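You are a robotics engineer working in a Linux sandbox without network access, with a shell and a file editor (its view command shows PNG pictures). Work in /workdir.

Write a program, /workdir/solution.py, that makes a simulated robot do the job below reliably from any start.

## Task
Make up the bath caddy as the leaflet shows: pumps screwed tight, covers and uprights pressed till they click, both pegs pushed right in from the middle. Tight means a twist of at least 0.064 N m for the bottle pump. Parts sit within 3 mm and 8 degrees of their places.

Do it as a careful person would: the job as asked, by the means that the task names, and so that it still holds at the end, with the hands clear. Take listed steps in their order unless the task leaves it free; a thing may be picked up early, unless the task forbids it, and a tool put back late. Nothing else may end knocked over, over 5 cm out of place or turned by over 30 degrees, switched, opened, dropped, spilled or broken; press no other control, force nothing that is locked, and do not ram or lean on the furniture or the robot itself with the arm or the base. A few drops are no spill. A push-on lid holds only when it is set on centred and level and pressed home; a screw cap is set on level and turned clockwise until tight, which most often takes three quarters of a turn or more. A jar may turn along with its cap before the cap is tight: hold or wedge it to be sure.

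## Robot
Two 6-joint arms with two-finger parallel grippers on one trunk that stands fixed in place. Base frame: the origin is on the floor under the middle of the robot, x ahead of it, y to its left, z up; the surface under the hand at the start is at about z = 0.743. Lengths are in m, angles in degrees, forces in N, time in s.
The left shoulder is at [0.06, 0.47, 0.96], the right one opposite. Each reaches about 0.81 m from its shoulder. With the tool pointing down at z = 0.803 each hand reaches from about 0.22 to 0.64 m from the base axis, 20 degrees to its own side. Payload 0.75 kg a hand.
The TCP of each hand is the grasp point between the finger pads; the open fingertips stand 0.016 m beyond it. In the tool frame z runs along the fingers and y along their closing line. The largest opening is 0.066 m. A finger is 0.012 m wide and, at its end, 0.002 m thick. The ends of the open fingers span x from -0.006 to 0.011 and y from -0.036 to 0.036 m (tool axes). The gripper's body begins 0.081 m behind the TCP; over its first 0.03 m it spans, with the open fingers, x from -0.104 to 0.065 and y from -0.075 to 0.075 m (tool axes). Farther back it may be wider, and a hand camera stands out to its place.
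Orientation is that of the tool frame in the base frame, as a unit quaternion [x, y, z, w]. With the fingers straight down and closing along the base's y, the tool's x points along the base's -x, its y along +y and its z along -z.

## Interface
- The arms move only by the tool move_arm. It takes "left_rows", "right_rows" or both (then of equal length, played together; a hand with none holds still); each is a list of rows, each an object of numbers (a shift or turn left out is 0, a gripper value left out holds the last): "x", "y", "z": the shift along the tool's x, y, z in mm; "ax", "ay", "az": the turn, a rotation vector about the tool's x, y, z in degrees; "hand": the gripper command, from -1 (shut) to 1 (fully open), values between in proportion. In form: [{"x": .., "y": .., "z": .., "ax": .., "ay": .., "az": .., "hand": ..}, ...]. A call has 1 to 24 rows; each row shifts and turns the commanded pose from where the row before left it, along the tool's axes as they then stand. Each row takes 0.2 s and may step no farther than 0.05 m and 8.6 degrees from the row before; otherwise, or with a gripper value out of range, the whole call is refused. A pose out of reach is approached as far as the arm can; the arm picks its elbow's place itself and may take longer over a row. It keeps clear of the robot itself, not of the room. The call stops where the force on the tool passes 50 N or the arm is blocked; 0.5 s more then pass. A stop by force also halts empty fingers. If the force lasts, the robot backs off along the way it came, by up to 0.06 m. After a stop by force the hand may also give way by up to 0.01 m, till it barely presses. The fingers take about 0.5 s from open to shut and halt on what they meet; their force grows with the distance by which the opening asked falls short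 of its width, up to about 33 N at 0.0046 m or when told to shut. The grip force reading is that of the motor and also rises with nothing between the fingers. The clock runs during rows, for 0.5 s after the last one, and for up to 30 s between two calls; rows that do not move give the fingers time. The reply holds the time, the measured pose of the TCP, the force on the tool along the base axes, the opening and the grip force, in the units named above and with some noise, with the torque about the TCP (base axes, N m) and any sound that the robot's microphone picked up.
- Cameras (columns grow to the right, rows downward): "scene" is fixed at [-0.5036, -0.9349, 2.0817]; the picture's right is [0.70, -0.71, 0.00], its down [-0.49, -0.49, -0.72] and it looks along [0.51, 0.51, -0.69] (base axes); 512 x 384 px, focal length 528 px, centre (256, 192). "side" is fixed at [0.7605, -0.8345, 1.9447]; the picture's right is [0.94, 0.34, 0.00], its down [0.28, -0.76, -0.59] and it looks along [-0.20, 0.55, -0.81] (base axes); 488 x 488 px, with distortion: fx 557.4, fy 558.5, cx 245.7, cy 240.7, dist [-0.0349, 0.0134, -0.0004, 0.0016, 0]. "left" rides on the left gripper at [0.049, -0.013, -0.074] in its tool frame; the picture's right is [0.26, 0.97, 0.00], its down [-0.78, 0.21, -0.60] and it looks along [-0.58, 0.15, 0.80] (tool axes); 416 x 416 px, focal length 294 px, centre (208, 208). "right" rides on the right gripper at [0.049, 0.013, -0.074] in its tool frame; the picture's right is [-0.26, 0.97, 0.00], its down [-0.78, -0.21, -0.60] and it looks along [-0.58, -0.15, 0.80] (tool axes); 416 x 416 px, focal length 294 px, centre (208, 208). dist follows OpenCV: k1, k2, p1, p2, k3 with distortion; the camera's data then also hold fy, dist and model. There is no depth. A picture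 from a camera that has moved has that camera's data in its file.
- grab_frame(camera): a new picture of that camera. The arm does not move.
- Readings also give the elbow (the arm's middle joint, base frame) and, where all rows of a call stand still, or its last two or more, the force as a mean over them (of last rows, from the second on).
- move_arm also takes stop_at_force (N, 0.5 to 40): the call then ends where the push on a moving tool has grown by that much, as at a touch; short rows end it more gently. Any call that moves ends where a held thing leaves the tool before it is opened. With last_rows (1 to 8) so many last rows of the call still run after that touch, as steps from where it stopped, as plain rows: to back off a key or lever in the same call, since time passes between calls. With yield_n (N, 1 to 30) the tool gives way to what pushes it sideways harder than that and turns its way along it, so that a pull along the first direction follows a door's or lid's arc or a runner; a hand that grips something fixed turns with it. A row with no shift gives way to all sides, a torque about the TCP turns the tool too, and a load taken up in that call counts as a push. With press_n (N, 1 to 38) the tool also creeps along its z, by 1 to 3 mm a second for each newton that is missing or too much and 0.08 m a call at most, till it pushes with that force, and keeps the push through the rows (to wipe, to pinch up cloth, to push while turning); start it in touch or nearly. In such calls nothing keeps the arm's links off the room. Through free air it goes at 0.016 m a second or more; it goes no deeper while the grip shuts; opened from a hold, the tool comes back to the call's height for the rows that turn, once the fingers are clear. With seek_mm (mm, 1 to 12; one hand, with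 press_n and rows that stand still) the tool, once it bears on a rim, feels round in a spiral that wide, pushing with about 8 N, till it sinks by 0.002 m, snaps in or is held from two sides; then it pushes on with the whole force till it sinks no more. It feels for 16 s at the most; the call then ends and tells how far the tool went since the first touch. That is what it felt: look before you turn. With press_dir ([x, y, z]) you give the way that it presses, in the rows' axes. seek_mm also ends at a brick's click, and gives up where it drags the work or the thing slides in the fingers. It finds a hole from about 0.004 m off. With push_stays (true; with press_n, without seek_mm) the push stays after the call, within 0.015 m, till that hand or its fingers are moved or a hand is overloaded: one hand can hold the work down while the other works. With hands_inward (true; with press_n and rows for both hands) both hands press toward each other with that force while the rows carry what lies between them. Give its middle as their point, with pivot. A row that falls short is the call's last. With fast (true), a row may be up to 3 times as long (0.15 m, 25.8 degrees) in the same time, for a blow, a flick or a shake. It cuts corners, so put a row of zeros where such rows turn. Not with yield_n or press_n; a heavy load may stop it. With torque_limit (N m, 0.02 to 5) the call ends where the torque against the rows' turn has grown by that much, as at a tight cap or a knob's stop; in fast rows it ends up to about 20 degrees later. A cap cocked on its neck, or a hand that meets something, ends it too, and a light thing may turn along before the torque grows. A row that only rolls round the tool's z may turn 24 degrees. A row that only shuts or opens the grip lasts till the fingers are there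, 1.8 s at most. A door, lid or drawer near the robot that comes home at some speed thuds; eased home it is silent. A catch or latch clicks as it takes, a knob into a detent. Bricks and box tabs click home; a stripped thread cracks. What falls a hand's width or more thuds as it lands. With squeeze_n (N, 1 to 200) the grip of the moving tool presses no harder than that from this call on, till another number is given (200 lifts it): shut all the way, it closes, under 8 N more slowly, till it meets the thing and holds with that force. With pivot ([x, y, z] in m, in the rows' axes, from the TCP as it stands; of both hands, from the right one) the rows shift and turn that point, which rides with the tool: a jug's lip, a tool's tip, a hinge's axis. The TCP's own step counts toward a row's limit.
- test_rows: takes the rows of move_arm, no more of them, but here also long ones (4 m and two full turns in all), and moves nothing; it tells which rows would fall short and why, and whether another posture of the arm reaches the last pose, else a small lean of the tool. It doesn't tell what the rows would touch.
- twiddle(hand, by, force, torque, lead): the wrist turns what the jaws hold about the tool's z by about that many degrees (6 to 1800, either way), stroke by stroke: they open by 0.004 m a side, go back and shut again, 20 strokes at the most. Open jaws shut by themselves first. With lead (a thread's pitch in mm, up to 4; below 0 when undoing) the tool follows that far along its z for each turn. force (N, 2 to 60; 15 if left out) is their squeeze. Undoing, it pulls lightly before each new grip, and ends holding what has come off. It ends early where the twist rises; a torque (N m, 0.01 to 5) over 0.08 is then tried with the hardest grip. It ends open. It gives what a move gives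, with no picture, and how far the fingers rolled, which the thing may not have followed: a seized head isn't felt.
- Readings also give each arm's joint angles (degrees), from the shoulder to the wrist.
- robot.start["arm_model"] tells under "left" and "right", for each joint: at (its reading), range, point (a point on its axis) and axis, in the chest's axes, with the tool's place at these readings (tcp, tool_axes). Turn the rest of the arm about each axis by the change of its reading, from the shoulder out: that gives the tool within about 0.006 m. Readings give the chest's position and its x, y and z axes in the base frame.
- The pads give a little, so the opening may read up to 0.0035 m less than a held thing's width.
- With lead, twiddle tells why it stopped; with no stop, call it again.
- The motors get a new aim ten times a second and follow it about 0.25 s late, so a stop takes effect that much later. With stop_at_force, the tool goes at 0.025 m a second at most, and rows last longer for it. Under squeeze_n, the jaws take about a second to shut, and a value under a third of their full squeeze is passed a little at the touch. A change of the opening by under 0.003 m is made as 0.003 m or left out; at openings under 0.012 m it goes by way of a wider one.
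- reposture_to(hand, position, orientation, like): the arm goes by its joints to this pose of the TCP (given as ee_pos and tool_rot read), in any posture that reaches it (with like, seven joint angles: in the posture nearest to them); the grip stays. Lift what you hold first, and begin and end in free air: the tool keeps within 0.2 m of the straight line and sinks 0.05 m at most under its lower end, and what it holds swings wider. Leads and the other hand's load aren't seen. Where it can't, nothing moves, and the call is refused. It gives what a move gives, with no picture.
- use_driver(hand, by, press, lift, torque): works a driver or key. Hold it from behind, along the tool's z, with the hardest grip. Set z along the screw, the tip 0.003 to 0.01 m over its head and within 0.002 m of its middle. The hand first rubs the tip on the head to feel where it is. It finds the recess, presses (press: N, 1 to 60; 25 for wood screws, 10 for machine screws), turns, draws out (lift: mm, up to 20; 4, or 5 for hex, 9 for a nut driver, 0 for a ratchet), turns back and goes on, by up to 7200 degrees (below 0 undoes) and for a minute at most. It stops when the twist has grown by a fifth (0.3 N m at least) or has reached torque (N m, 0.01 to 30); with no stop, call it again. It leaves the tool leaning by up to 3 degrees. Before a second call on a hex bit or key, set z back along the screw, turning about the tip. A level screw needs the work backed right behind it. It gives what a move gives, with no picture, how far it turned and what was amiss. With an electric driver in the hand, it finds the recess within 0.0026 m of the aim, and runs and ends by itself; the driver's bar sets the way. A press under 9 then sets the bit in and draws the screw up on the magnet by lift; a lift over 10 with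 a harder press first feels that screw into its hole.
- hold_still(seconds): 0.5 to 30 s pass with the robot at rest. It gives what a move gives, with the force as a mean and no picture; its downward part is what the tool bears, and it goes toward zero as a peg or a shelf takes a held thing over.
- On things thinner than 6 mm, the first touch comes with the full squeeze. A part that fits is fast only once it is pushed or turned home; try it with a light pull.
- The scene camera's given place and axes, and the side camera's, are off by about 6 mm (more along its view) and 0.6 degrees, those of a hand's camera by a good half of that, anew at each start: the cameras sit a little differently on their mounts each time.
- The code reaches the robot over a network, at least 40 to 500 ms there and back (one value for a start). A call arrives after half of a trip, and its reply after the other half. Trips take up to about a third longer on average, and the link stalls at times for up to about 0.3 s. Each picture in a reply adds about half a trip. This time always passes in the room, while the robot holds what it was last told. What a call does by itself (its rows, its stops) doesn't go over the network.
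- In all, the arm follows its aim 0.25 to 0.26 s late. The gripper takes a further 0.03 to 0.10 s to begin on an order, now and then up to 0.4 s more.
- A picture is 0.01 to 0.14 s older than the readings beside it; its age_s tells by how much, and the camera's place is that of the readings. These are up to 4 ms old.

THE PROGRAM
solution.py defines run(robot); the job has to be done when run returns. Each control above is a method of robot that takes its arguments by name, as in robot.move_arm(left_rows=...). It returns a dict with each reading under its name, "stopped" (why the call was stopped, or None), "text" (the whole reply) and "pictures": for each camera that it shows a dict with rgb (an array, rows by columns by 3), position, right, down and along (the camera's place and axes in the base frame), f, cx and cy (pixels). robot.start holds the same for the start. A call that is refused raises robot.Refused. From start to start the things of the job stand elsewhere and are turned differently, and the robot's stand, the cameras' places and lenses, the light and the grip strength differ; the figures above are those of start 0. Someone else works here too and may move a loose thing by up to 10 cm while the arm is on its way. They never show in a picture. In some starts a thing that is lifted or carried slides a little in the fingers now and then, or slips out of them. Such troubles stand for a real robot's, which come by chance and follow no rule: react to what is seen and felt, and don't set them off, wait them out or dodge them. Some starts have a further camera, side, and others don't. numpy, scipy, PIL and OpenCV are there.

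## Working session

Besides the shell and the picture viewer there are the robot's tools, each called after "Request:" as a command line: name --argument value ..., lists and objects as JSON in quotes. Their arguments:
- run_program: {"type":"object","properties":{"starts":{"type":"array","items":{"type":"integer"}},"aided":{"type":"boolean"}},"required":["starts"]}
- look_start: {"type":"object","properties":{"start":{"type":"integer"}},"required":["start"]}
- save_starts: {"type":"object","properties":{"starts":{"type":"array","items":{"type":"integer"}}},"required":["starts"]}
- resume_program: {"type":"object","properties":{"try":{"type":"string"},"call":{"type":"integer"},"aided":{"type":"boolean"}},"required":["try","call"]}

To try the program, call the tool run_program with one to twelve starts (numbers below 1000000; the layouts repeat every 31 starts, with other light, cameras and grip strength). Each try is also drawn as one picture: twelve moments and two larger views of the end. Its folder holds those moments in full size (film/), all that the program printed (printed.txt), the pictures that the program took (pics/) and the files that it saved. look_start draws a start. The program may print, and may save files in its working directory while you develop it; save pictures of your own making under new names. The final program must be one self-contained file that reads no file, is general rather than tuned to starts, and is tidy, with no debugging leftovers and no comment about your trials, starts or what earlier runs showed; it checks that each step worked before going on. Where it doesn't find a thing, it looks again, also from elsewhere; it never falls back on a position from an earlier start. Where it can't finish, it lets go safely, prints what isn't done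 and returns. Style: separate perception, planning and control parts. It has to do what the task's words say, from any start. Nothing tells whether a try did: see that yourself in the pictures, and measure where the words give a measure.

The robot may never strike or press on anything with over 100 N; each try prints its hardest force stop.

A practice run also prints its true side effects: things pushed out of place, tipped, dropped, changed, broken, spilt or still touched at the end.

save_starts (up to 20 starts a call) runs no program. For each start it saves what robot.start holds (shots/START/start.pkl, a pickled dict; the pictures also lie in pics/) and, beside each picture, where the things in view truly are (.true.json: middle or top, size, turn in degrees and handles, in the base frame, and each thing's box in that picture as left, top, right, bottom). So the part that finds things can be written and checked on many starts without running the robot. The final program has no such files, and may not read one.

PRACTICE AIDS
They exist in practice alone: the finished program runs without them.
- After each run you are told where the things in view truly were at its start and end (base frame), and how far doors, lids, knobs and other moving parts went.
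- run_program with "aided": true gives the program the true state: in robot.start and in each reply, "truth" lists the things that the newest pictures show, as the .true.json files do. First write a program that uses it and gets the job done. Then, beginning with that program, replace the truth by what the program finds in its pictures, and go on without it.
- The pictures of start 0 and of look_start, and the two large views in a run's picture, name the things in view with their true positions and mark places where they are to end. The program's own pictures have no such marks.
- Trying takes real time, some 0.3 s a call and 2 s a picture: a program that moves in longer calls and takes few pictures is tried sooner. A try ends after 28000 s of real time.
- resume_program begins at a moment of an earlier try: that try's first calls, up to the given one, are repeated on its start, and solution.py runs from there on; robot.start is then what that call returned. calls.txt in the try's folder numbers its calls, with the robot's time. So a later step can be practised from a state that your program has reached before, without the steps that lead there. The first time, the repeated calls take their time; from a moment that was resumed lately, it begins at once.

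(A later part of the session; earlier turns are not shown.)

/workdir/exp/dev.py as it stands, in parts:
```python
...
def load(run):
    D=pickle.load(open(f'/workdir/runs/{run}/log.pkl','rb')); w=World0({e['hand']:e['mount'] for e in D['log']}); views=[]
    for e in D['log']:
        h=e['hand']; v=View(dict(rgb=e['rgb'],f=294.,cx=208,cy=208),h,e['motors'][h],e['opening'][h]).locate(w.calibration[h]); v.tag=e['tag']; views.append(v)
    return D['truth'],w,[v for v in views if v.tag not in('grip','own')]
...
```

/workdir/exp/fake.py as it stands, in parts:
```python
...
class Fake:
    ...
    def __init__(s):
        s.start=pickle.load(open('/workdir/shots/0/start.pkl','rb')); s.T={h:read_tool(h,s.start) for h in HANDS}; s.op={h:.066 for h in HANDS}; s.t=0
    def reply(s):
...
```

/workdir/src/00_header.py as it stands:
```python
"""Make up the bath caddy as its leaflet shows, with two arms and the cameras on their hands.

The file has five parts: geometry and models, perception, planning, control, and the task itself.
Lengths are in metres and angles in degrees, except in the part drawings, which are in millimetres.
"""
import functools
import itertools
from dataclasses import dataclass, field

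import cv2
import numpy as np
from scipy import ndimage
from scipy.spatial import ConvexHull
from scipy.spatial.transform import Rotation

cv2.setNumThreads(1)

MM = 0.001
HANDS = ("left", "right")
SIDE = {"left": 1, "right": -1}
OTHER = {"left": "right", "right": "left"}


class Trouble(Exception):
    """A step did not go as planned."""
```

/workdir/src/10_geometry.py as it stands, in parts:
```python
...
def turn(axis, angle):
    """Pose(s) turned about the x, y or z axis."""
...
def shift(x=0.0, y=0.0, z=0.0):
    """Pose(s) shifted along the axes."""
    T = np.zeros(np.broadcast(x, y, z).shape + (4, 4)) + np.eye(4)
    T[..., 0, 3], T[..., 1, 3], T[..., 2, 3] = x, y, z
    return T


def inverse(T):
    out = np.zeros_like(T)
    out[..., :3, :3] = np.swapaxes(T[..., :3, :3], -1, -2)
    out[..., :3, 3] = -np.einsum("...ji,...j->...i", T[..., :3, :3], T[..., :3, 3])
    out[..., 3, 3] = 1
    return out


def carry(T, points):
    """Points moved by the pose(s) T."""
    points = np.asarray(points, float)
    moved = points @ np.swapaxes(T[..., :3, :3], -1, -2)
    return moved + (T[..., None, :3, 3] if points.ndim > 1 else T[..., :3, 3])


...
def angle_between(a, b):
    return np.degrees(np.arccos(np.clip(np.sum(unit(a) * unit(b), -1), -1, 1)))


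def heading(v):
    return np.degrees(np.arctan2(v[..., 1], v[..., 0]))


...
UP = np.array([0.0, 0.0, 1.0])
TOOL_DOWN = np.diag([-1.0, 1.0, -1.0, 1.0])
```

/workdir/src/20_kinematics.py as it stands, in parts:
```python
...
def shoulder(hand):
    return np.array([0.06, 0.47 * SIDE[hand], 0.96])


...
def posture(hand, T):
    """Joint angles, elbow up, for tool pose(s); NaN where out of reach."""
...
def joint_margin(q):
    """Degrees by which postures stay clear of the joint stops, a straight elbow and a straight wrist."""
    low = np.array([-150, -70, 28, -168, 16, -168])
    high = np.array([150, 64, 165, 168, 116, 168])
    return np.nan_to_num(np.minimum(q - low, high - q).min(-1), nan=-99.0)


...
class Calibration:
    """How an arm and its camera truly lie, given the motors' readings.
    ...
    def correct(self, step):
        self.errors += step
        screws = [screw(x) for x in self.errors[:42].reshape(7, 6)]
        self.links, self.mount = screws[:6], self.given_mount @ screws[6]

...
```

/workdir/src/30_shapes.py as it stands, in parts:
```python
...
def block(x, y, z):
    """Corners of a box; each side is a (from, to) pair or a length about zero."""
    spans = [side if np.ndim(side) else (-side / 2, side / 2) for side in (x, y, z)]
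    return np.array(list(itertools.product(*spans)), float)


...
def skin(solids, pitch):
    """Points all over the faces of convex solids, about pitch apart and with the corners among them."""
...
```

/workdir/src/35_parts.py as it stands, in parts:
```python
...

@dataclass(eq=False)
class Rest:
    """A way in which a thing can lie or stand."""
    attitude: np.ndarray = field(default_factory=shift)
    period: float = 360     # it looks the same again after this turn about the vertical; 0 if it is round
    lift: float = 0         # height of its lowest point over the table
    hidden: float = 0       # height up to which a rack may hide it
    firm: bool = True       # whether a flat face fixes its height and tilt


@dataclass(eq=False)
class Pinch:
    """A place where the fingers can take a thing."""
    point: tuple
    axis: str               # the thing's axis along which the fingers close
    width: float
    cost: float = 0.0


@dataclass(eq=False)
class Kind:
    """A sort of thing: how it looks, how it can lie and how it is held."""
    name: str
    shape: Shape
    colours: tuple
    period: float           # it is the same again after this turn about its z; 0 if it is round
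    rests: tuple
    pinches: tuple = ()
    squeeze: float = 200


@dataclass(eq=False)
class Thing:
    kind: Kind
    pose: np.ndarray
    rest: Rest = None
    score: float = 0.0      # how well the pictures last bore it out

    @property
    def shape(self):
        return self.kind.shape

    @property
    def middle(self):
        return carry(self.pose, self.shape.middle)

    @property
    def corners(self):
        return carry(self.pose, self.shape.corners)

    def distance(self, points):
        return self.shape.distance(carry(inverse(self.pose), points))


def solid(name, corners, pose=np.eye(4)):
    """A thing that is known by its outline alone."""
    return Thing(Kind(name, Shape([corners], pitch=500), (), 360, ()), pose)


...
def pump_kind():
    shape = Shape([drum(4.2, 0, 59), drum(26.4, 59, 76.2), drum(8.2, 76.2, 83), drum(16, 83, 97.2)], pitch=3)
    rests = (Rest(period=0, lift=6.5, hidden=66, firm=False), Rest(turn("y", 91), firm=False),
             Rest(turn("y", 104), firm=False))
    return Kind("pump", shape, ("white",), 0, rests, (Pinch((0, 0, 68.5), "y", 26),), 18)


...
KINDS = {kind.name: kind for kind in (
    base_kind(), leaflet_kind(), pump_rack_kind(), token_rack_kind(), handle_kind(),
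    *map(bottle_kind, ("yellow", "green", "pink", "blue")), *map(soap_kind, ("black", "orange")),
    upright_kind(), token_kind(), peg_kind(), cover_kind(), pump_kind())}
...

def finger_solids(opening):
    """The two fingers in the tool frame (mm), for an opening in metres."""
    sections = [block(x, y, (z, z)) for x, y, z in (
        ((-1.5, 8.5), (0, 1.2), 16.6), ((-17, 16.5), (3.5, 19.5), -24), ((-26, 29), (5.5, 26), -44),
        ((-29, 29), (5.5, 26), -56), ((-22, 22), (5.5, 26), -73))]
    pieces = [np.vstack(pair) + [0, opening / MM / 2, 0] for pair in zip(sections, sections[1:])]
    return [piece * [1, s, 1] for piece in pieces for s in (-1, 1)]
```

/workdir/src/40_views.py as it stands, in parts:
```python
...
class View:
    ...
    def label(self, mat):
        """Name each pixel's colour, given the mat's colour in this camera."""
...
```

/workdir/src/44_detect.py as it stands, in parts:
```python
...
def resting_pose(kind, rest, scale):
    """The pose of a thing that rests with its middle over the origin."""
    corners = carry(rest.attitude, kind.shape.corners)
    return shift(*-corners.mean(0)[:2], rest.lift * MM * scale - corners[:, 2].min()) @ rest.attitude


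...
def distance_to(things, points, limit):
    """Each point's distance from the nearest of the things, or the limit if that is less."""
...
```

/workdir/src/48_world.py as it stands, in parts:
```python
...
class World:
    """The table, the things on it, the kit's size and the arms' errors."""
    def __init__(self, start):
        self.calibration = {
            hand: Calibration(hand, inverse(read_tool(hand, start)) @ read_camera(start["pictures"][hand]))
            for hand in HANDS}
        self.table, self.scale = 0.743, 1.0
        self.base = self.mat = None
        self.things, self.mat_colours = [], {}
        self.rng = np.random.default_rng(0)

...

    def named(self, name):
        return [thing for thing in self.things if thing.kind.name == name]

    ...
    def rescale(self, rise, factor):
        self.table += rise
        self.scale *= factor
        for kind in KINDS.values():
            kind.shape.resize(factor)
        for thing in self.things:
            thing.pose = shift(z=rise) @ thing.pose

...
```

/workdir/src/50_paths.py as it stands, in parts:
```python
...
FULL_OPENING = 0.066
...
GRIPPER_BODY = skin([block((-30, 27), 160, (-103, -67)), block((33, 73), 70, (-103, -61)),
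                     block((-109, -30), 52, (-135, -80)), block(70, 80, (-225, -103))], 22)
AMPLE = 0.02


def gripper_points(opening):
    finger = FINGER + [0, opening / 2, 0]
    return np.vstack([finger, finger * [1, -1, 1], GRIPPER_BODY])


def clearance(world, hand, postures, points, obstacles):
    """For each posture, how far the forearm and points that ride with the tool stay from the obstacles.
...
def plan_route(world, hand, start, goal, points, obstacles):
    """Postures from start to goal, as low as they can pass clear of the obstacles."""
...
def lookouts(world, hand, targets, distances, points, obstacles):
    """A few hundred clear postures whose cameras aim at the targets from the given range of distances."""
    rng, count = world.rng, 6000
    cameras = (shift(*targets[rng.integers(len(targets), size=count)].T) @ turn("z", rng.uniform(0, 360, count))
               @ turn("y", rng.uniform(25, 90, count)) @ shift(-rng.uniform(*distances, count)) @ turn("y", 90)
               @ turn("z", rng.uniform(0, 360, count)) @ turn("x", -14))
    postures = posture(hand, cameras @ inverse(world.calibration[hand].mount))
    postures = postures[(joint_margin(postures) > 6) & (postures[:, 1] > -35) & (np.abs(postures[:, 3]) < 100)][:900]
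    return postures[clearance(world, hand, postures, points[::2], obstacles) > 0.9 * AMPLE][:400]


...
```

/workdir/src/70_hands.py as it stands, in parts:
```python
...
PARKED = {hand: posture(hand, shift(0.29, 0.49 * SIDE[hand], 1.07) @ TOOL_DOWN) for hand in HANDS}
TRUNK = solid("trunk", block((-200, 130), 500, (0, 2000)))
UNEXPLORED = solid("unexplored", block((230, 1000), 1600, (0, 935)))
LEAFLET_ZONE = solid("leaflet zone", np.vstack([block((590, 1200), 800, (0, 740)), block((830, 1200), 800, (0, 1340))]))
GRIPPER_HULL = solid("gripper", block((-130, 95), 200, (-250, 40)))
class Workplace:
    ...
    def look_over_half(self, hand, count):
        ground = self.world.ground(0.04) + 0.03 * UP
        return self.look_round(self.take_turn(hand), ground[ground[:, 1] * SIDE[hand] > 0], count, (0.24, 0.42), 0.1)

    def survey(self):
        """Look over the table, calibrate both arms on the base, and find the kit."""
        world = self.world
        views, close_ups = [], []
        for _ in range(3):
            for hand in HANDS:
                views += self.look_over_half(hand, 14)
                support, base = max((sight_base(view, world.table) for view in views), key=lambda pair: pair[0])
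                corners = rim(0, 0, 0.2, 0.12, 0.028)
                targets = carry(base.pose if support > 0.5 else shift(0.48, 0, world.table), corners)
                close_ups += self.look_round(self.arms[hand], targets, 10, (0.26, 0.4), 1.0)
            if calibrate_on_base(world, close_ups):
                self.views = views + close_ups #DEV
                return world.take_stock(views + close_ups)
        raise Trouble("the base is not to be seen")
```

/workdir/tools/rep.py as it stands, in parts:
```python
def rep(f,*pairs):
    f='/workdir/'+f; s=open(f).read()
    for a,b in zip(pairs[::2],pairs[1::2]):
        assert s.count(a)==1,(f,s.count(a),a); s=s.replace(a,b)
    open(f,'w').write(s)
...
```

```bash
cd /workdir && export OMP_NUM_THREADS=1 && PYTHONPATH=tools python3 - <<'E'
from rep import *
rep('src/50_paths.py','''    postures = postures[(joint_margin(postures) > 6) & (postures[:, 1] > -35) & (np.abs(postures[:, 3]) < 100)][:900]
''','''    plain = (np.abs(postures[:, 0] + 25 * SIDE[hand]) < 55) & (postures[:, 1] > -35) & (np.abs(postures[:, 3]) < 100)
    postures = postures[plain & (joint_margin(postures) > 6)][:900]
''')
rep('src/35_parts.py','''    return Kind("pump", shape, ("white",), 0, rests, (Pinch((0, 0, 68.5), "y", 26),), 18)''','''    pinches = (Pinch((0, 0, 68.5), "y", 26), Pinch((0, 0, 42), "y", 4.2, 2.5))
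    return Kind("pump", shape, ("white",), 0, rests, pinches, 18)''',
'''last bore it out
''','''last bore it out
    seat: np.ndarray = None     # its proper pose on the base, once it is part of the caddy
''','''def finger_solids''','''@dataclass(eq=False)
class Place:
    """Where the leaflet puts a part: x runs along the base to the right, y to its back."""
    part: str
    position: tuple
    gates: tuple            # heights over the place at which the part has to enter something on its way down
    host: str = "base"      # what it goes into or onto
    spin: float = 0
    proud: float = 0        # how much higher it stands until it is screwed or pressed home
    short: float = 0        # how far back along its own x it is set down, to be slid home from there

    def seat(self, scale):
        return shift(*np.array(self.position) * MM * scale) @ turn("z", self.spin)

    def landing(self, scale):
        return self.seat(scale) @ shift(-self.short * MM * scale, 0, self.proud * MM * scale)


BOTTLE_POCKETS = {"blue": (-62, 38), "pink": (62, 38), "green": (-62, -38), "yellow": (62, -38)}
LEAFLET = (
    [Place("token", (0, 0, 6.3), (22,))],
    [Place("black soap", (0, -38, 6.3), (22,)), Place("orange soap", (0, 38, 6.3), (22,))],
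    [Place(f"{colour} bottle", (*pocket, 6.3), (22,)) for colour, pocket in BOTTLE_POCKETS.items()],
    [Place("pump", (*pocket, 21), (67, 8), "bottle", proud=6) for pocket in BOTTLE_POCKETS.values()],
    [Place("cover", (*pocket, 74.2), (43, 22, 5), "bottle", proud=0.8) for pocket in BOTTLE_POCKETS.values()],
    [Place("upright", (108 * s, 0, 6), (21,), proud=1) for s in (-1, 1)],
    [Place("handle", (0, 0, 153), (30,), "upright")],
    [Place("peg", (102.2 * s, 0, 164.8), (), "upright", spin=90 - 90 * s, short=30) for s in (-1, 1)],
)


def finger_solids''')
rep('src/48_world.py','''    def named(self''','''    @property
    def caddy(self):
        return [self.base] + [thing for thing in self.things if thing.seat is not None]

    @property
    def loose(self):
        return self.others(*self.fixtures, *self.caddy)

    def named(self''')
rep('src/70_hands.py','look_over_half(hand, 14)','look_over_half(hand, 12)','TRUNK = solid("trunk", block((-200, 130), 500, (0, 2000)))\n','')
rep('src/50_paths.py','AMPLE = 0.02\n','TRUNK = solid("trunk", block((-200, 130), 500, (0, 2000)))\nAMPLE = 0.02\n')
E
cat > src/54_grasps.py <<'E'
# ======================================================================================================
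# Planning: grasps, and moves by way of the table
# ======================================================================================================

PAD = np.array([3.5, 0, 8]) * MM        # the spot between the pads where a thing is held
FINGERTIP = 16.6 * MM
CLOSING = {"x": turn("z", 90), "y": np.eye(4), "z": turn("x", 90)}


@dataclass(eq=False)
class Hold:
    """A way for a hand to meet a thing at some pose."""
    hand: str
    grasp: int              # holds with the same hand and grasp have the thing the same way in the fingers
    tool: np.ndarray
    posture: np.ndarray
    above: np.ndarray       # the posture from which the tool comes straight down
    width: float
    cost: float
    opening: float = None   # how wide the fingers can open there, once that has been worked out


def leaning(frame, leans):
    """Tool poses that close along the frame's y, come down its z or lean from it, and face either way."""
    return np.array([frame @ turn("y", lean) @ TOOL_DOWN @ turn("z", flip) for lean in leans for flip in (0, 180)])


@functools.cache
def grasps(kind, scale):
    """The tool's poses on a thing, with the width held and a cost for each."""
    rows = []
    for pinch, shallow in itertools.product(kind.pinches, (0, 1)):
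        frame = shift(*np.array(pinch.point) * MM * scale) @ CLOSING[pinch.axis]
        tools = leaning(frame, range(0, 360 if kind.period == 360 else 181, 15)) @ shift(*-PAD - shallow * 4 * MM * UP)
        rows += [(tool, pinch.width * MM * scale, pinch.cost + 0.6 * shallow) for tool in tools
                 if kind.shape.distance(carry(tool, GRIPPER_BODY)).min() > 0]
    return tuple(np.array(column) for column in zip(*rows))


def alike(kind, pose):
    """The poses in which a thing fills the same space in the same way."""
    return pose @ turn("z", np.arange(0, 360, kind.period or 15))


def reachable(tools, names, widths, costs, rise):
    """The holds at those of the tool poses that an arm can come down on from rise higher."""
    costs = costs + 0.5 * (angle_between(tools[:, :3, 2], -UP) / 45) ** 2 + 4 * np.abs(tools[:, 2, 1])
    found = []
    for hand in HANDS:
        low, _, high = postures = posture(hand, shift(z=[[0], [rise / 2], [rise]]) @ tools)
        margin, sweep = joint_margin(postures).min(0), np.abs(high - low).max(1)
        total = costs + np.clip(1 - margin / 10, 0, 1) + sweep / 100 + np.abs(low[:, 3]) / 400
        found += [Hold(hand, names[i], tools[i], low[i], high[i], widths[i], total[i])
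                  for i in np.flatnonzero((margin > 1) & (sweep < 55))]
    return found


def holds(world, kind, pose, rise):
    """All the ways in which the hands reach a thing at a pose, whatever may be in the way."""
    tools, widths, costs = grasps(kind, world.scale)
    poses = alike(kind, pose)
    slopes = np.einsum("pk,gkj->pgj", poses[:, 2, :3], tools[:, :3, :3])
    p, g = np.nonzero((np.abs(slopes[..., 1]) < 0.6) & (slopes[..., 2] < 0.05))
    return reachable(poses[p] @ tools[g], g, widths[g], costs[g], rise)


def vet(world, hold, obstacles, spares=(24, 15, 9, 5)):
    """Choose how wide the fingers open at a hold, and add to its cost what the lack of room is worth."""
    room, hold.opening = -np.inf, hold.width
    for spare in spares:
        opening = min(hold.width + spare * MM, FULL_OPENING)
        if spare / 2 + 1 > room:
            gap = clearance(world, hold.hand, hold.posture, gripper_points(opening), obstacles + [TRUNK]) / MM
            room, hold.opening = max((room, hold.opening), (min(gap, spare / 2 + 1), opening))
    hold.cost += (max(8 - room, 0) / 4) ** 2 if room > 0.3 else np.inf


def best_pair(takes, leaves):
    """The cheapest way to take a thing and leave it with the same grasp: its cost and the two holds."""
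    cheapest = {(hold.hand, hold.grasp): hold for hold in sorted(takes, key=lambda hold: -hold.cost)}
    pairs = ((cheapest.get((leave.hand, leave.grasp)), leave) for leave in leaves)
    return min(((take.cost + leave.cost, take, leave) for take, leave in pairs if take),
               key=lambda pair: pair[0], default=(np.inf, None, None))


@dataclass
class Move:
    """The first leg of the cheapest way to bring a thing somewhere."""
    thing: Thing
    take: Hold
    leave: Hold
    cost: float
    final: bool

    @property
    def destination(self):
        return self.leave.tool @ inverse(self.take.tool) @ self.thing.pose


def best_chain(world, thing, chains, bound=np.inf):
    """The best of some chains of stations, each with a cost of its own; holds are vetted only when they lead."""
    queue = sorted((cost, i) for i, (cost, _) in enumerate(chains))
    while queue and queue[0][0] < bound:
        estimate, i = heapq.heappop(queue)
        own_cost, stations = chains[i]
        legs = [best_pair(*pair) for pair in zip(stations, stations[1:])]
        cost = own_cost + sum(leg[0] for leg in legs)
        if cost <= estimate:
            unvetted = [hold for leg in legs for hold in leg[1:] if hold.opening is None]
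            if not unvetted:
                return Move(thing, *legs[0][1:], cost, len(legs) == 1)
            for hold in set(unvetted):
                vet(world, hold, world.others(thing))
        heapq.heappush(queue, (cost, i))
    return None


def free_poses(world, thing, rests, count, reserved=()):
    """Random poses on the mat, within easy reach, that leave a thing well clear of all else."""
    rng, tries = world.rng, 20 * count
    attitudes = np.array([resting_pose(thing.kind, rest, world.scale) for rest in rests])
    spots = np.c_[rng.uniform(0.26, 0.7, tries), rng.uniform(-0.6, 0.6, tries), np.full(tries, world.table)]
    poses = shift(*spots.T) @ turn("z", rng.uniform(0, 360, tries)) @ attitudes[rng.integers(len(rests), size=tries)]
    poses = poses[np.minimum(*(np.linalg.norm((spots - shoulder(hand))[:, :2], axis=1) for hand in HANDS)) < 0.69]
    points = carry(poses, thing.shape.skin[::len(thing.shape.skin) // 50])
    gaps = np.minimum(distance_to([*world.others(thing), *reserved], points, 0.04), -world.mat.distance(points)).min(1)
    return poses[gaps > 0.028][:count]


def table_rests(kind):
    """The ways in which a thing may safely be left on the table."""
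    return [rest for rest in kind.rests if not rest.hidden][:1 if kind.name in ("pump", "upright") else 3]


def pick_rise(thing):
    """How far a thing is lifted straight up, to come out of any rack."""
    return 0.075 if thing.kind.name == "pump" and thing.pose[2, 2] > 0.7 else 0.05


def vetted_holds(world, thing, pose, rise):
    found = sorted(holds(world, thing.kind, pose, rise), key=lambda hold: hold.cost)
    best = {}
    for hold in found:
        rival = best.get((hold.hand, hold.grasp))
        if rival is None or hold.cost < rival.cost:
            vet(world, hold, world.others(thing))
            best[hold.hand, hold.grasp] = min(rival or hold, hold, key=lambda hold: hold.cost)
    return [hold for hold in best.values() if hold.cost < np.inf]


def takes_of(world, thing):
    """The holds by which a thing can be picked up; those that have failed on it cost more."""
    takes = vetted_holds(world, thing, thing.pose, pick_rise(thing))
    for hold in takes:
        hold.cost += 0.7 * world.failures[thing.kind, hold.hand, hold.grasp]
    return takes


def plan_move(world, thing, takes, goal, rise):
    """A move of a thing to the goal, or to a spot on the table from which a new grasp gets it there."""
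    leaves = vetted_holds(world, thing, goal, rise)
    direct = best_chain(world, thing, [(0, (takes, leaves))])
    least = 3 + min((hold.cost for hold in takes), default=np.inf) + min((hold.cost for hold in leaves), default=np.inf)
    bound = direct.cost if direct else np.inf
    if least >= bound:
        return direct
    chains = [(3 + np.linalg.norm(pose[:3, 3] - thing.middle), (takes, holds(world, thing.kind, pose, 0.05), leaves))
              for pose in free_poses(world, thing, table_rests(thing.kind), 250)]
    return best_chain(world, thing, chains, bound) or direct


def plan_clearing(world, thing, reserved):
    """A move of a thing to a free spot nearby, away from the reserved things."""
    takes = takes_of(world, thing)
    rests = [thing.rest] if thing.rest in table_rests(thing.kind) else table_rests(thing.kind)
    chains = [(4 * np.linalg.norm(pose[:3, 3] - thing.middle), (takes, holds(world, thing.kind, pose, 0.05)))
              for pose in free_poses(world, thing, rests, 200, reserved)]
    return best_chain(world, thing, chains)


def best_hold(world, candidates, obstacles, spares):
    """The cheapest of some holds once they are vetted."""
    best = None
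    for hold in sorted(candidates, key=lambda hold: hold.cost):
        if best is None or hold.cost < best.cost:
            vet(world, hold, obstacles, spares)
            best = min(best or hold, hold, key=lambda hold: hold.cost)
    if best is None or best.cost == np.inf:
        raise Trouble("neither hand gets there")
    return best


def plain_holds(tools, width, rise, costs=0.0):
    return reachable(tools, np.zeros(len(tools)), np.full(len(tools), width), costs, rise)


def plan_set_down(world, hand, thing, in_hand, width):
    """A hold at which a hand can leave on the table what it has in its fingers."""
    spots = free_poses(world, thing, [rest for rest in thing.kind.rests if not rest.hidden], 150)
    tools = np.vstack([alike(thing.kind, pose) for pose in spots]) @ inverse(in_hand)
    candidates = plain_holds(tools, width, 0.05, 4 * np.linalg.norm(tools[:, :3, 3] - thing.middle, axis=1))
    return best_hold(world, [hold for hold in candidates if hold.hand == hand], world.others(thing), (20, 10))


def plan_press(world, thing):
    """A hold at which the fingertips stand on the middle of a thing's top."""
    top = thing.pose @ shift(z=thing.shape.corners[:, 2].max())
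    tools = np.vstack([leaning(frame, range(-50, 51, 10)) for frame in alike(thing.kind, top)])
    lower_edge = PAD[0] - 5 * MM * np.clip(tools[:, 2, 0] / 0.15, -1, 1)
    width = 15 * MM if thing.kind.name == "cover" else 3 * MM
    return best_hold(world, plain_holds(tools @ shift(-lower_edge, 0, -FINGERTIP), width, 0.035), world.others(thing), (1,))


def plan_squeeze(world, peg, seat):
    """A hold at which the fingers close on a peg's head and the far side of its tenon, over the peg's point."""
    back, front = carry(inverse(seat), peg.corners)[:, 0].min(), 11.6 * MM * world.scale
    frame = seat @ shift((back + front) / 2, 0, 10 * MM * world.scale) @ CLOSING["x"]
    tools = leaning(frame, range(-60, 61, 10)) @ shift(-PAD[0], 0, -FINGERTIP)
    tools = shift(z=5 * MM * np.abs(tools[:, 2, 0])) @ tools
    return best_hold(world, plain_holds(tools, front - back, 0.03), world.loose + world.fixtures, (16,))


def plan_stroke(world, pump):
    """A hold on a pump's collar from straight above, and how far the wrist can then turn clockwise."""
    hand = min(HANDS, key=lambda hand: np.linalg.norm(pump.middle - shoulder(hand)))
    tool = shift(*carry(pump.pose, [0, 0, 61 * MM * world.scale + FINGERTIP])) @ TOOL_DOWN
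    tools = tool @ turn("z", np.arange(-160, 161, 10) - np.nan_to_num(posture(hand, tool)[5]))
    width, spare = 26 * MM * world.scale, 14
    clear = clearance(world, hand, posture(hand, tools), gripper_points(width + spare * MM),
                      world.loose + world.fixtures) > 0.004
    stretches, _ = ndimage.label(clear)
    longest = np.flatnonzero(stretches == np.bincount(stretches, clear).argmax())
    hold = best_hold(world, [hold for hold in plain_holds(tools[longest[:1]], width, 0.05) if hold.hand == hand], [], (spare,))
    return hold, 10.0 * (len(longest) - 1)


def stations_for_base(world):
    """Places for the base from which a hand can screw on every pump, best first, with the loose things in the way."""
    base = world.base
    x, y, spin = (grid.ravel() for grid in np.meshgrid(np.arange(0.3, 0.53, 0.008), np.arange(-0.2, 0.201, 0.008),
                                                       np.arange(-120, 121, 5)))
    poses = np.vstack([[base.pose], shift(x, y, world.table) @ turn("z", heading(base.pose[:, 0]) + spin)])
    necks = carry(poses, np.array([(*pocket, 0) for pocket in BOTTLE_POCKETS.values()]) * MM * world.scale)
    reach = np.minimum(*(np.linalg.norm((necks - shoulder(hand))[..., :2], axis=-1) for hand in HANDS)).max(1)
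    overhang = world.mat.distance(carry(poses, base.shape.corners)).max(1)
    costs = (np.r_[0, 1 + np.abs(spin) / 120] + 3 * np.linalg.norm(poses[:, :3, 3] - base.pose[:3, 3], axis=1)
             + 3 * poses[:, 0, 0] ** 2 + 6 * np.abs(poses[:, 1, 3]) + 12 * np.abs(poses[:, 0, 3] - 0.4)
             + 80 * np.clip(reach - 0.56, 0, 1) + 40 * np.clip(overhang + 0.01, 0, 1))
    fit = (reach < 0.577) & (overhang < 0.012)
    poses, costs, others = poses[fit], costs[fit], world.others(base)
    half = base.shape.corners.max(0)[:2]
    gaps = np.array([(np.abs(carry(inverse(poses), carry(thing.pose, thing.shape.points[::3]))[..., :2]) - half)
                     .max(-1).min(-1) for thing in others])
    fixed = np.array([[thing in world.fixtures] for thing in others])
    costs += np.where(gaps < 0.008, np.where(fixed, np.inf, 2.5), np.clip(1 - gaps / 0.025, 0, 1)).sum(0)
    return [(poses[i], [thing for thing, gap in zip(others, gaps[:, i]) if gap < 0.008])
            for i in np.argsort(costs)[:300] if costs[i] < np.inf]
E
sed -i 's/^import itertools/import heapq\nimport itertools\nfrom collections import Counter/' src/00_header.py
sed -i 's/^        self.rng = np/        self.failures = Counter()       # by kind, hand and grasp\n        self.rng = np/' src/48_world.py
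cat > exp/plan.py <<'E'
exec(open('/workdir/exp/dev.py').read()); exec(open('/workdir/exp/fake.py').read())
run=sys.argv[1]; w=world_from(f'/workdir/runs/{run}/world.pkl'); out=run[4:]+':'; t0=time.time()
if w.base.pose[:2,0]@[1,-1]<0: w.base.pose=w.base.pose@turn('z',180)
def tilt(h): return '%.0f'%angle_between(h.tool[:3,2],-UP)
def do(m):
    global out
    out+=f" {m.take.hand[0].upper()}{tilt(m.take)}>{tilt(m.leave)}({m.cost:.1f})"
    pts=np.vstack([gripper_points(m.take.width),carry(inverse(m.take.tool)@m.thing.pose,m.thing.shape.skin)])
    try: plan_route(w,m.take.hand,PARKED[m.take.hand],m.take.above,gripper_points(m.take.opening),w.things); plan_route(w,m.take.hand,m.take.above,m.leave.above,pts,w.others(m.thing))
    except Trouble: out+='NOROUTE'
    m.thing.pose=m.destination
for pose,bl in stations_for_base(w)[:1]:
    out+=f" base {w.base.pose[:2,3]} {heading(w.base.pose[:,0]):.0f} > {pose[:2,3]} {heading(pose[:,0]):.0f}"
    for t in bl:
        m=plan_clearing(w,t,[Thing(w.base.kind,pose)]); out+=' clear '+t.kind.name
        if m: do(m)
        else: out+=' FAIL'
    if not np.allclose(pose,w.base.pose):
        m=best_chain(w,w.base,[(0,(takes_of(w,w.base),holds(w,w.base.kind,pose,.05)))])
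        if m: do(m)
        else: out+=' BASEFAIL'; w.base.pose=pose
for step in LEAFLET:
    for p in step:
        out+=' '+p.part.split()[-1][:3]
        T=[(t,takes_of(w,t)) for t in w.loose if t.kind.name==p.part]
        if not T: out+=' LACK'; continue
        t,_=min(T,key=lambda a:min([h.cost for h in a[1]],default=99))
        for i in range(3):
            tk=takes_of(w,t); m=plan_move(w,t,tk,w.base.pose@p.landing(w.scale),(max(p.gates,default=10)+20)*MM)
            if not m: out+=' FAIL'+('' if tk else '-notake'); break
            do(m)
            if m.final: break
        t.seat=p.seat(w.scale); t.pose=w.base.pose@t.seat
        try:
            if p.part=='pump': h,s=plan_stroke(w,t); out+=f'/{h.hand[0]}'+(f'{s:.0f}' if s<320 else '')
            if p.part in('cover','upright'): h=plan_press(w,t); out+=f'/{h.hand[0]}{tilt(h)}'
            if p.part=='peg': h=plan_squeeze(w,t,t.pose); out+=f'/{h.hand[0]}{tilt(h)}'
        except Trouble: out+='/FAIL'
print(out,'t%.0f'%(time.time()-t0))
E
cat > exp/state.py <<'E'
import pickle
def world_to(w,path,**extra):
    pickle.dump(dict(errors={h:w.calibration[h].errors for h in HANDS},mounts={h:w.calibration[h].given_mount for h in HANDS},mat=(w.mat.pose,w.mat.shape.solids[0]),table=w.table,scale=w.scale,mat_colours=w.mat_colours,
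        things=[(t.kind.name,t.pose,t.kind.rests.index(t.rest) if t.rest in t.kind.rests else -1,t.seat) for t in w.things],**extra),open(path,'wb'))
def world_from(path):
    W=pickle.load(open(path,'rb')); w=World(pickle.load(open('/workdir/shots/0/start.pkl','rb')))
    w.calibration={h:Calibration(h,W['mounts'][h]) for h in HANDS}
    w.scale=KINDS['base'].shape.corners[:,2].max()/.028; w.rescale(W['table']-w.table,W['scale']/w.scale)
    for h in HANDS: w.calibration[h].correct(W['errors'][h])
    w.things=[Thing(KINDS[n],p,KINDS[n].rests[r] if r>=0 else Rest(firm=False),0,*s) for n,p,r,*s in W['things']]; w.base=w.named('base')[0]
    w.mat=solid('mat',W['mat'][1]/MM,W['mat'][0]); w.mat_colours=W.get('mat_colours'); w.extra=W
    return w
E
echo "exec(open('/workdir/exp/state.py').read())" >> exp/dev.py
for i in 0 1 5 6 8 9; do echo $i; done | xargs -P2 -I{} python3 exp/plan.py 011_start{}
```

```text
start0: base [ 0.42 -0.02] -1 > [ 0.41 -0.04] -66 R15>15(0.3) tok R2>0(0.3) soa R15>15(1.1) soa R30>30(3.6) bot L15>15(4.5) L30>30(1.1) bot L15>15(0.3) bot L30>30(1.5) bot L0>0(0.2) pum L30>30(1.6)/r pum L0>0(0.5)/l pum L6>1(5.8) L31>60(2.2)/r pum L27>1(12.2) L46>45(1.4)/l cov L30>30(1.2)/r0 cov L30>60(1.7)/l0 cov L45>45(3.5)/r0 cov L45>45(1.3)/l0 upr R30>30(8.8) R45>45(2.6)/r0 upr R30>30(14.3) R45>45(3.2)/l0 han R0>0(1.7) peg R0>0(1.4)/r0 peg R15>15(2.0)/l0 t103
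start1: base [0.43 0.  ] -4 > [ 0.35 -0.02] -84 L15>15(0.5) tok R0>0(0.2) soa R15>15(1.1) soa R15>15(2.5) bot L15>15(0.3) bot L30>30(0.8) bot FAIL-notake bot L15>15(2.5) pum L0>0(0.4)/l pum L14>14(5.3) L46>45(1.7)/r pum L15>15(2.2)/FAIL pum L32>60(5.4)/r cov L30>60(1.6)/l0 cov L30>30(0.7)/r0 cov L45>45(1.5)/l10 cov L45>45(2.3)/r0 upr R30>30(0.7)/l0 upr FAIL-notake/r0 han R0>0(1.4) peg R15>15(2.1)/l0 peg R0>0(1.4)/r0 t108
start6: base [ 0.58 -0.07] -88 > [0.4 0. ] -88 clear blue bottle R0>0(1.0) clear cover L0>0(1.3) BASEFAIL tok R15>15(2.9) soa FAIL-notake soa R15>15(1.3) bot R30>30(0.9) bot L30>30(1.1) bot FAIL-notake bot L15>15(0.3) pum L16>75(4.0)/l pum L31>30(3.3)/r pum L29>14(10.0) L46>45(1.5)/l pum FAIL-notake/r cov L45>45(1.4)/l0 cov L45>45(3.3)/r0 cov L15>75(1.9)/l0 cov L45>45(3.8)/r0 upr R45>45(1.8)/l0 upr FAIL-notake/r0 han R0>0(3.6) peg R30>30(3.4)/l0 peg R0>0(1.7)/r0 t72
start5: base [ 0.47 -0.07] 16 > [ 0.4  -0.04] 106 R15>15(0.3) tok R2>0(0.2) soa R15>15(1.1) soa R0>0(0.9) bot L30>30(0.7) bot FAIL-notake bot L30>30(1.3) bot L0>0(0.1) pum L30>30(0.9)/r pum L15>15(0.6)/l pum L21>14(11.6) L46>45(1.8)/r pum FAIL-notake/l cov L0>0(4.5) L45>45(1.3)/r0 cov L30>60(1.7)/l0 cov L30>60(2.3)/r0 cov L30>30(6.6) L45>45(1.4)/l0 upr R30>30(1.0)/r0 upr FAIL-notake/l0 han R0>0(1.4) peg R0>0(1.7)/r0 peg R45>45(7.7) R15>15(2.0)/l0 t76
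start8: base [0.49 0.07] -88 > [0.39 0.02] -93 clear black soap R0>0(0.7) L15>15(0.4) tok R16>15(0.4) soa R0>0(1.1) soa FAIL-notake bot L0>0(0.2) bot FAIL-notake bot L15>15(0.4) bot L45>45(6.7) L15>15(0.3) pum L1>0(0.4)/l pum L0>14(8.3) L46>45(4.9)/r pum L5>1(5.4) L46>45(1.5)/l pum L29>29(9.6) L46>45(5.0)/r cov L15>75(2.6)/l0 cov L45>45(4.5)/r0 cov L0>0(0.2)/l0 cov L33>60(5.9) L15>15(0.3)/r0 upr R30>30(10.9) R15>75(3.7)/l0 upr FAIL-notake/r0 han R0>0(3.3) peg R0>0(6.0) R30>30(2.9)/l0 peg R0>0(1.6)/r0 t111
start9: base [0.42 0.01] -17 > [ 0.37 -0.01] -87 L15>15(0.3) tok R1>0(0.1) soa R0>0(0.9) soa R15>15(1.1) bot L0>0(0.1) bot L30>30(0.8) bot L15>15(0.3) bot L45>45(5.4) L15>15(0.3) pum L31>60(2.2)/l pum L30>30(1.0)/r pum L15>15(0.8)/FAIL pum L28>14(15.3) L31>60(3.2)/r cov L0>0(0.2)/l0 cov L0>0(5.4) L45>45(2.1)/r0 cov L15>75(2.2)/l10 cov L45>45(2.3)/r0 upr R15>75(4.5)/l0 upr R30>30(14.0) R45>45(2.7)/r0 han R15>15(1.9) peg R30>30(2.3)/l0 peg R0>0(1.4)/r0 t111
```

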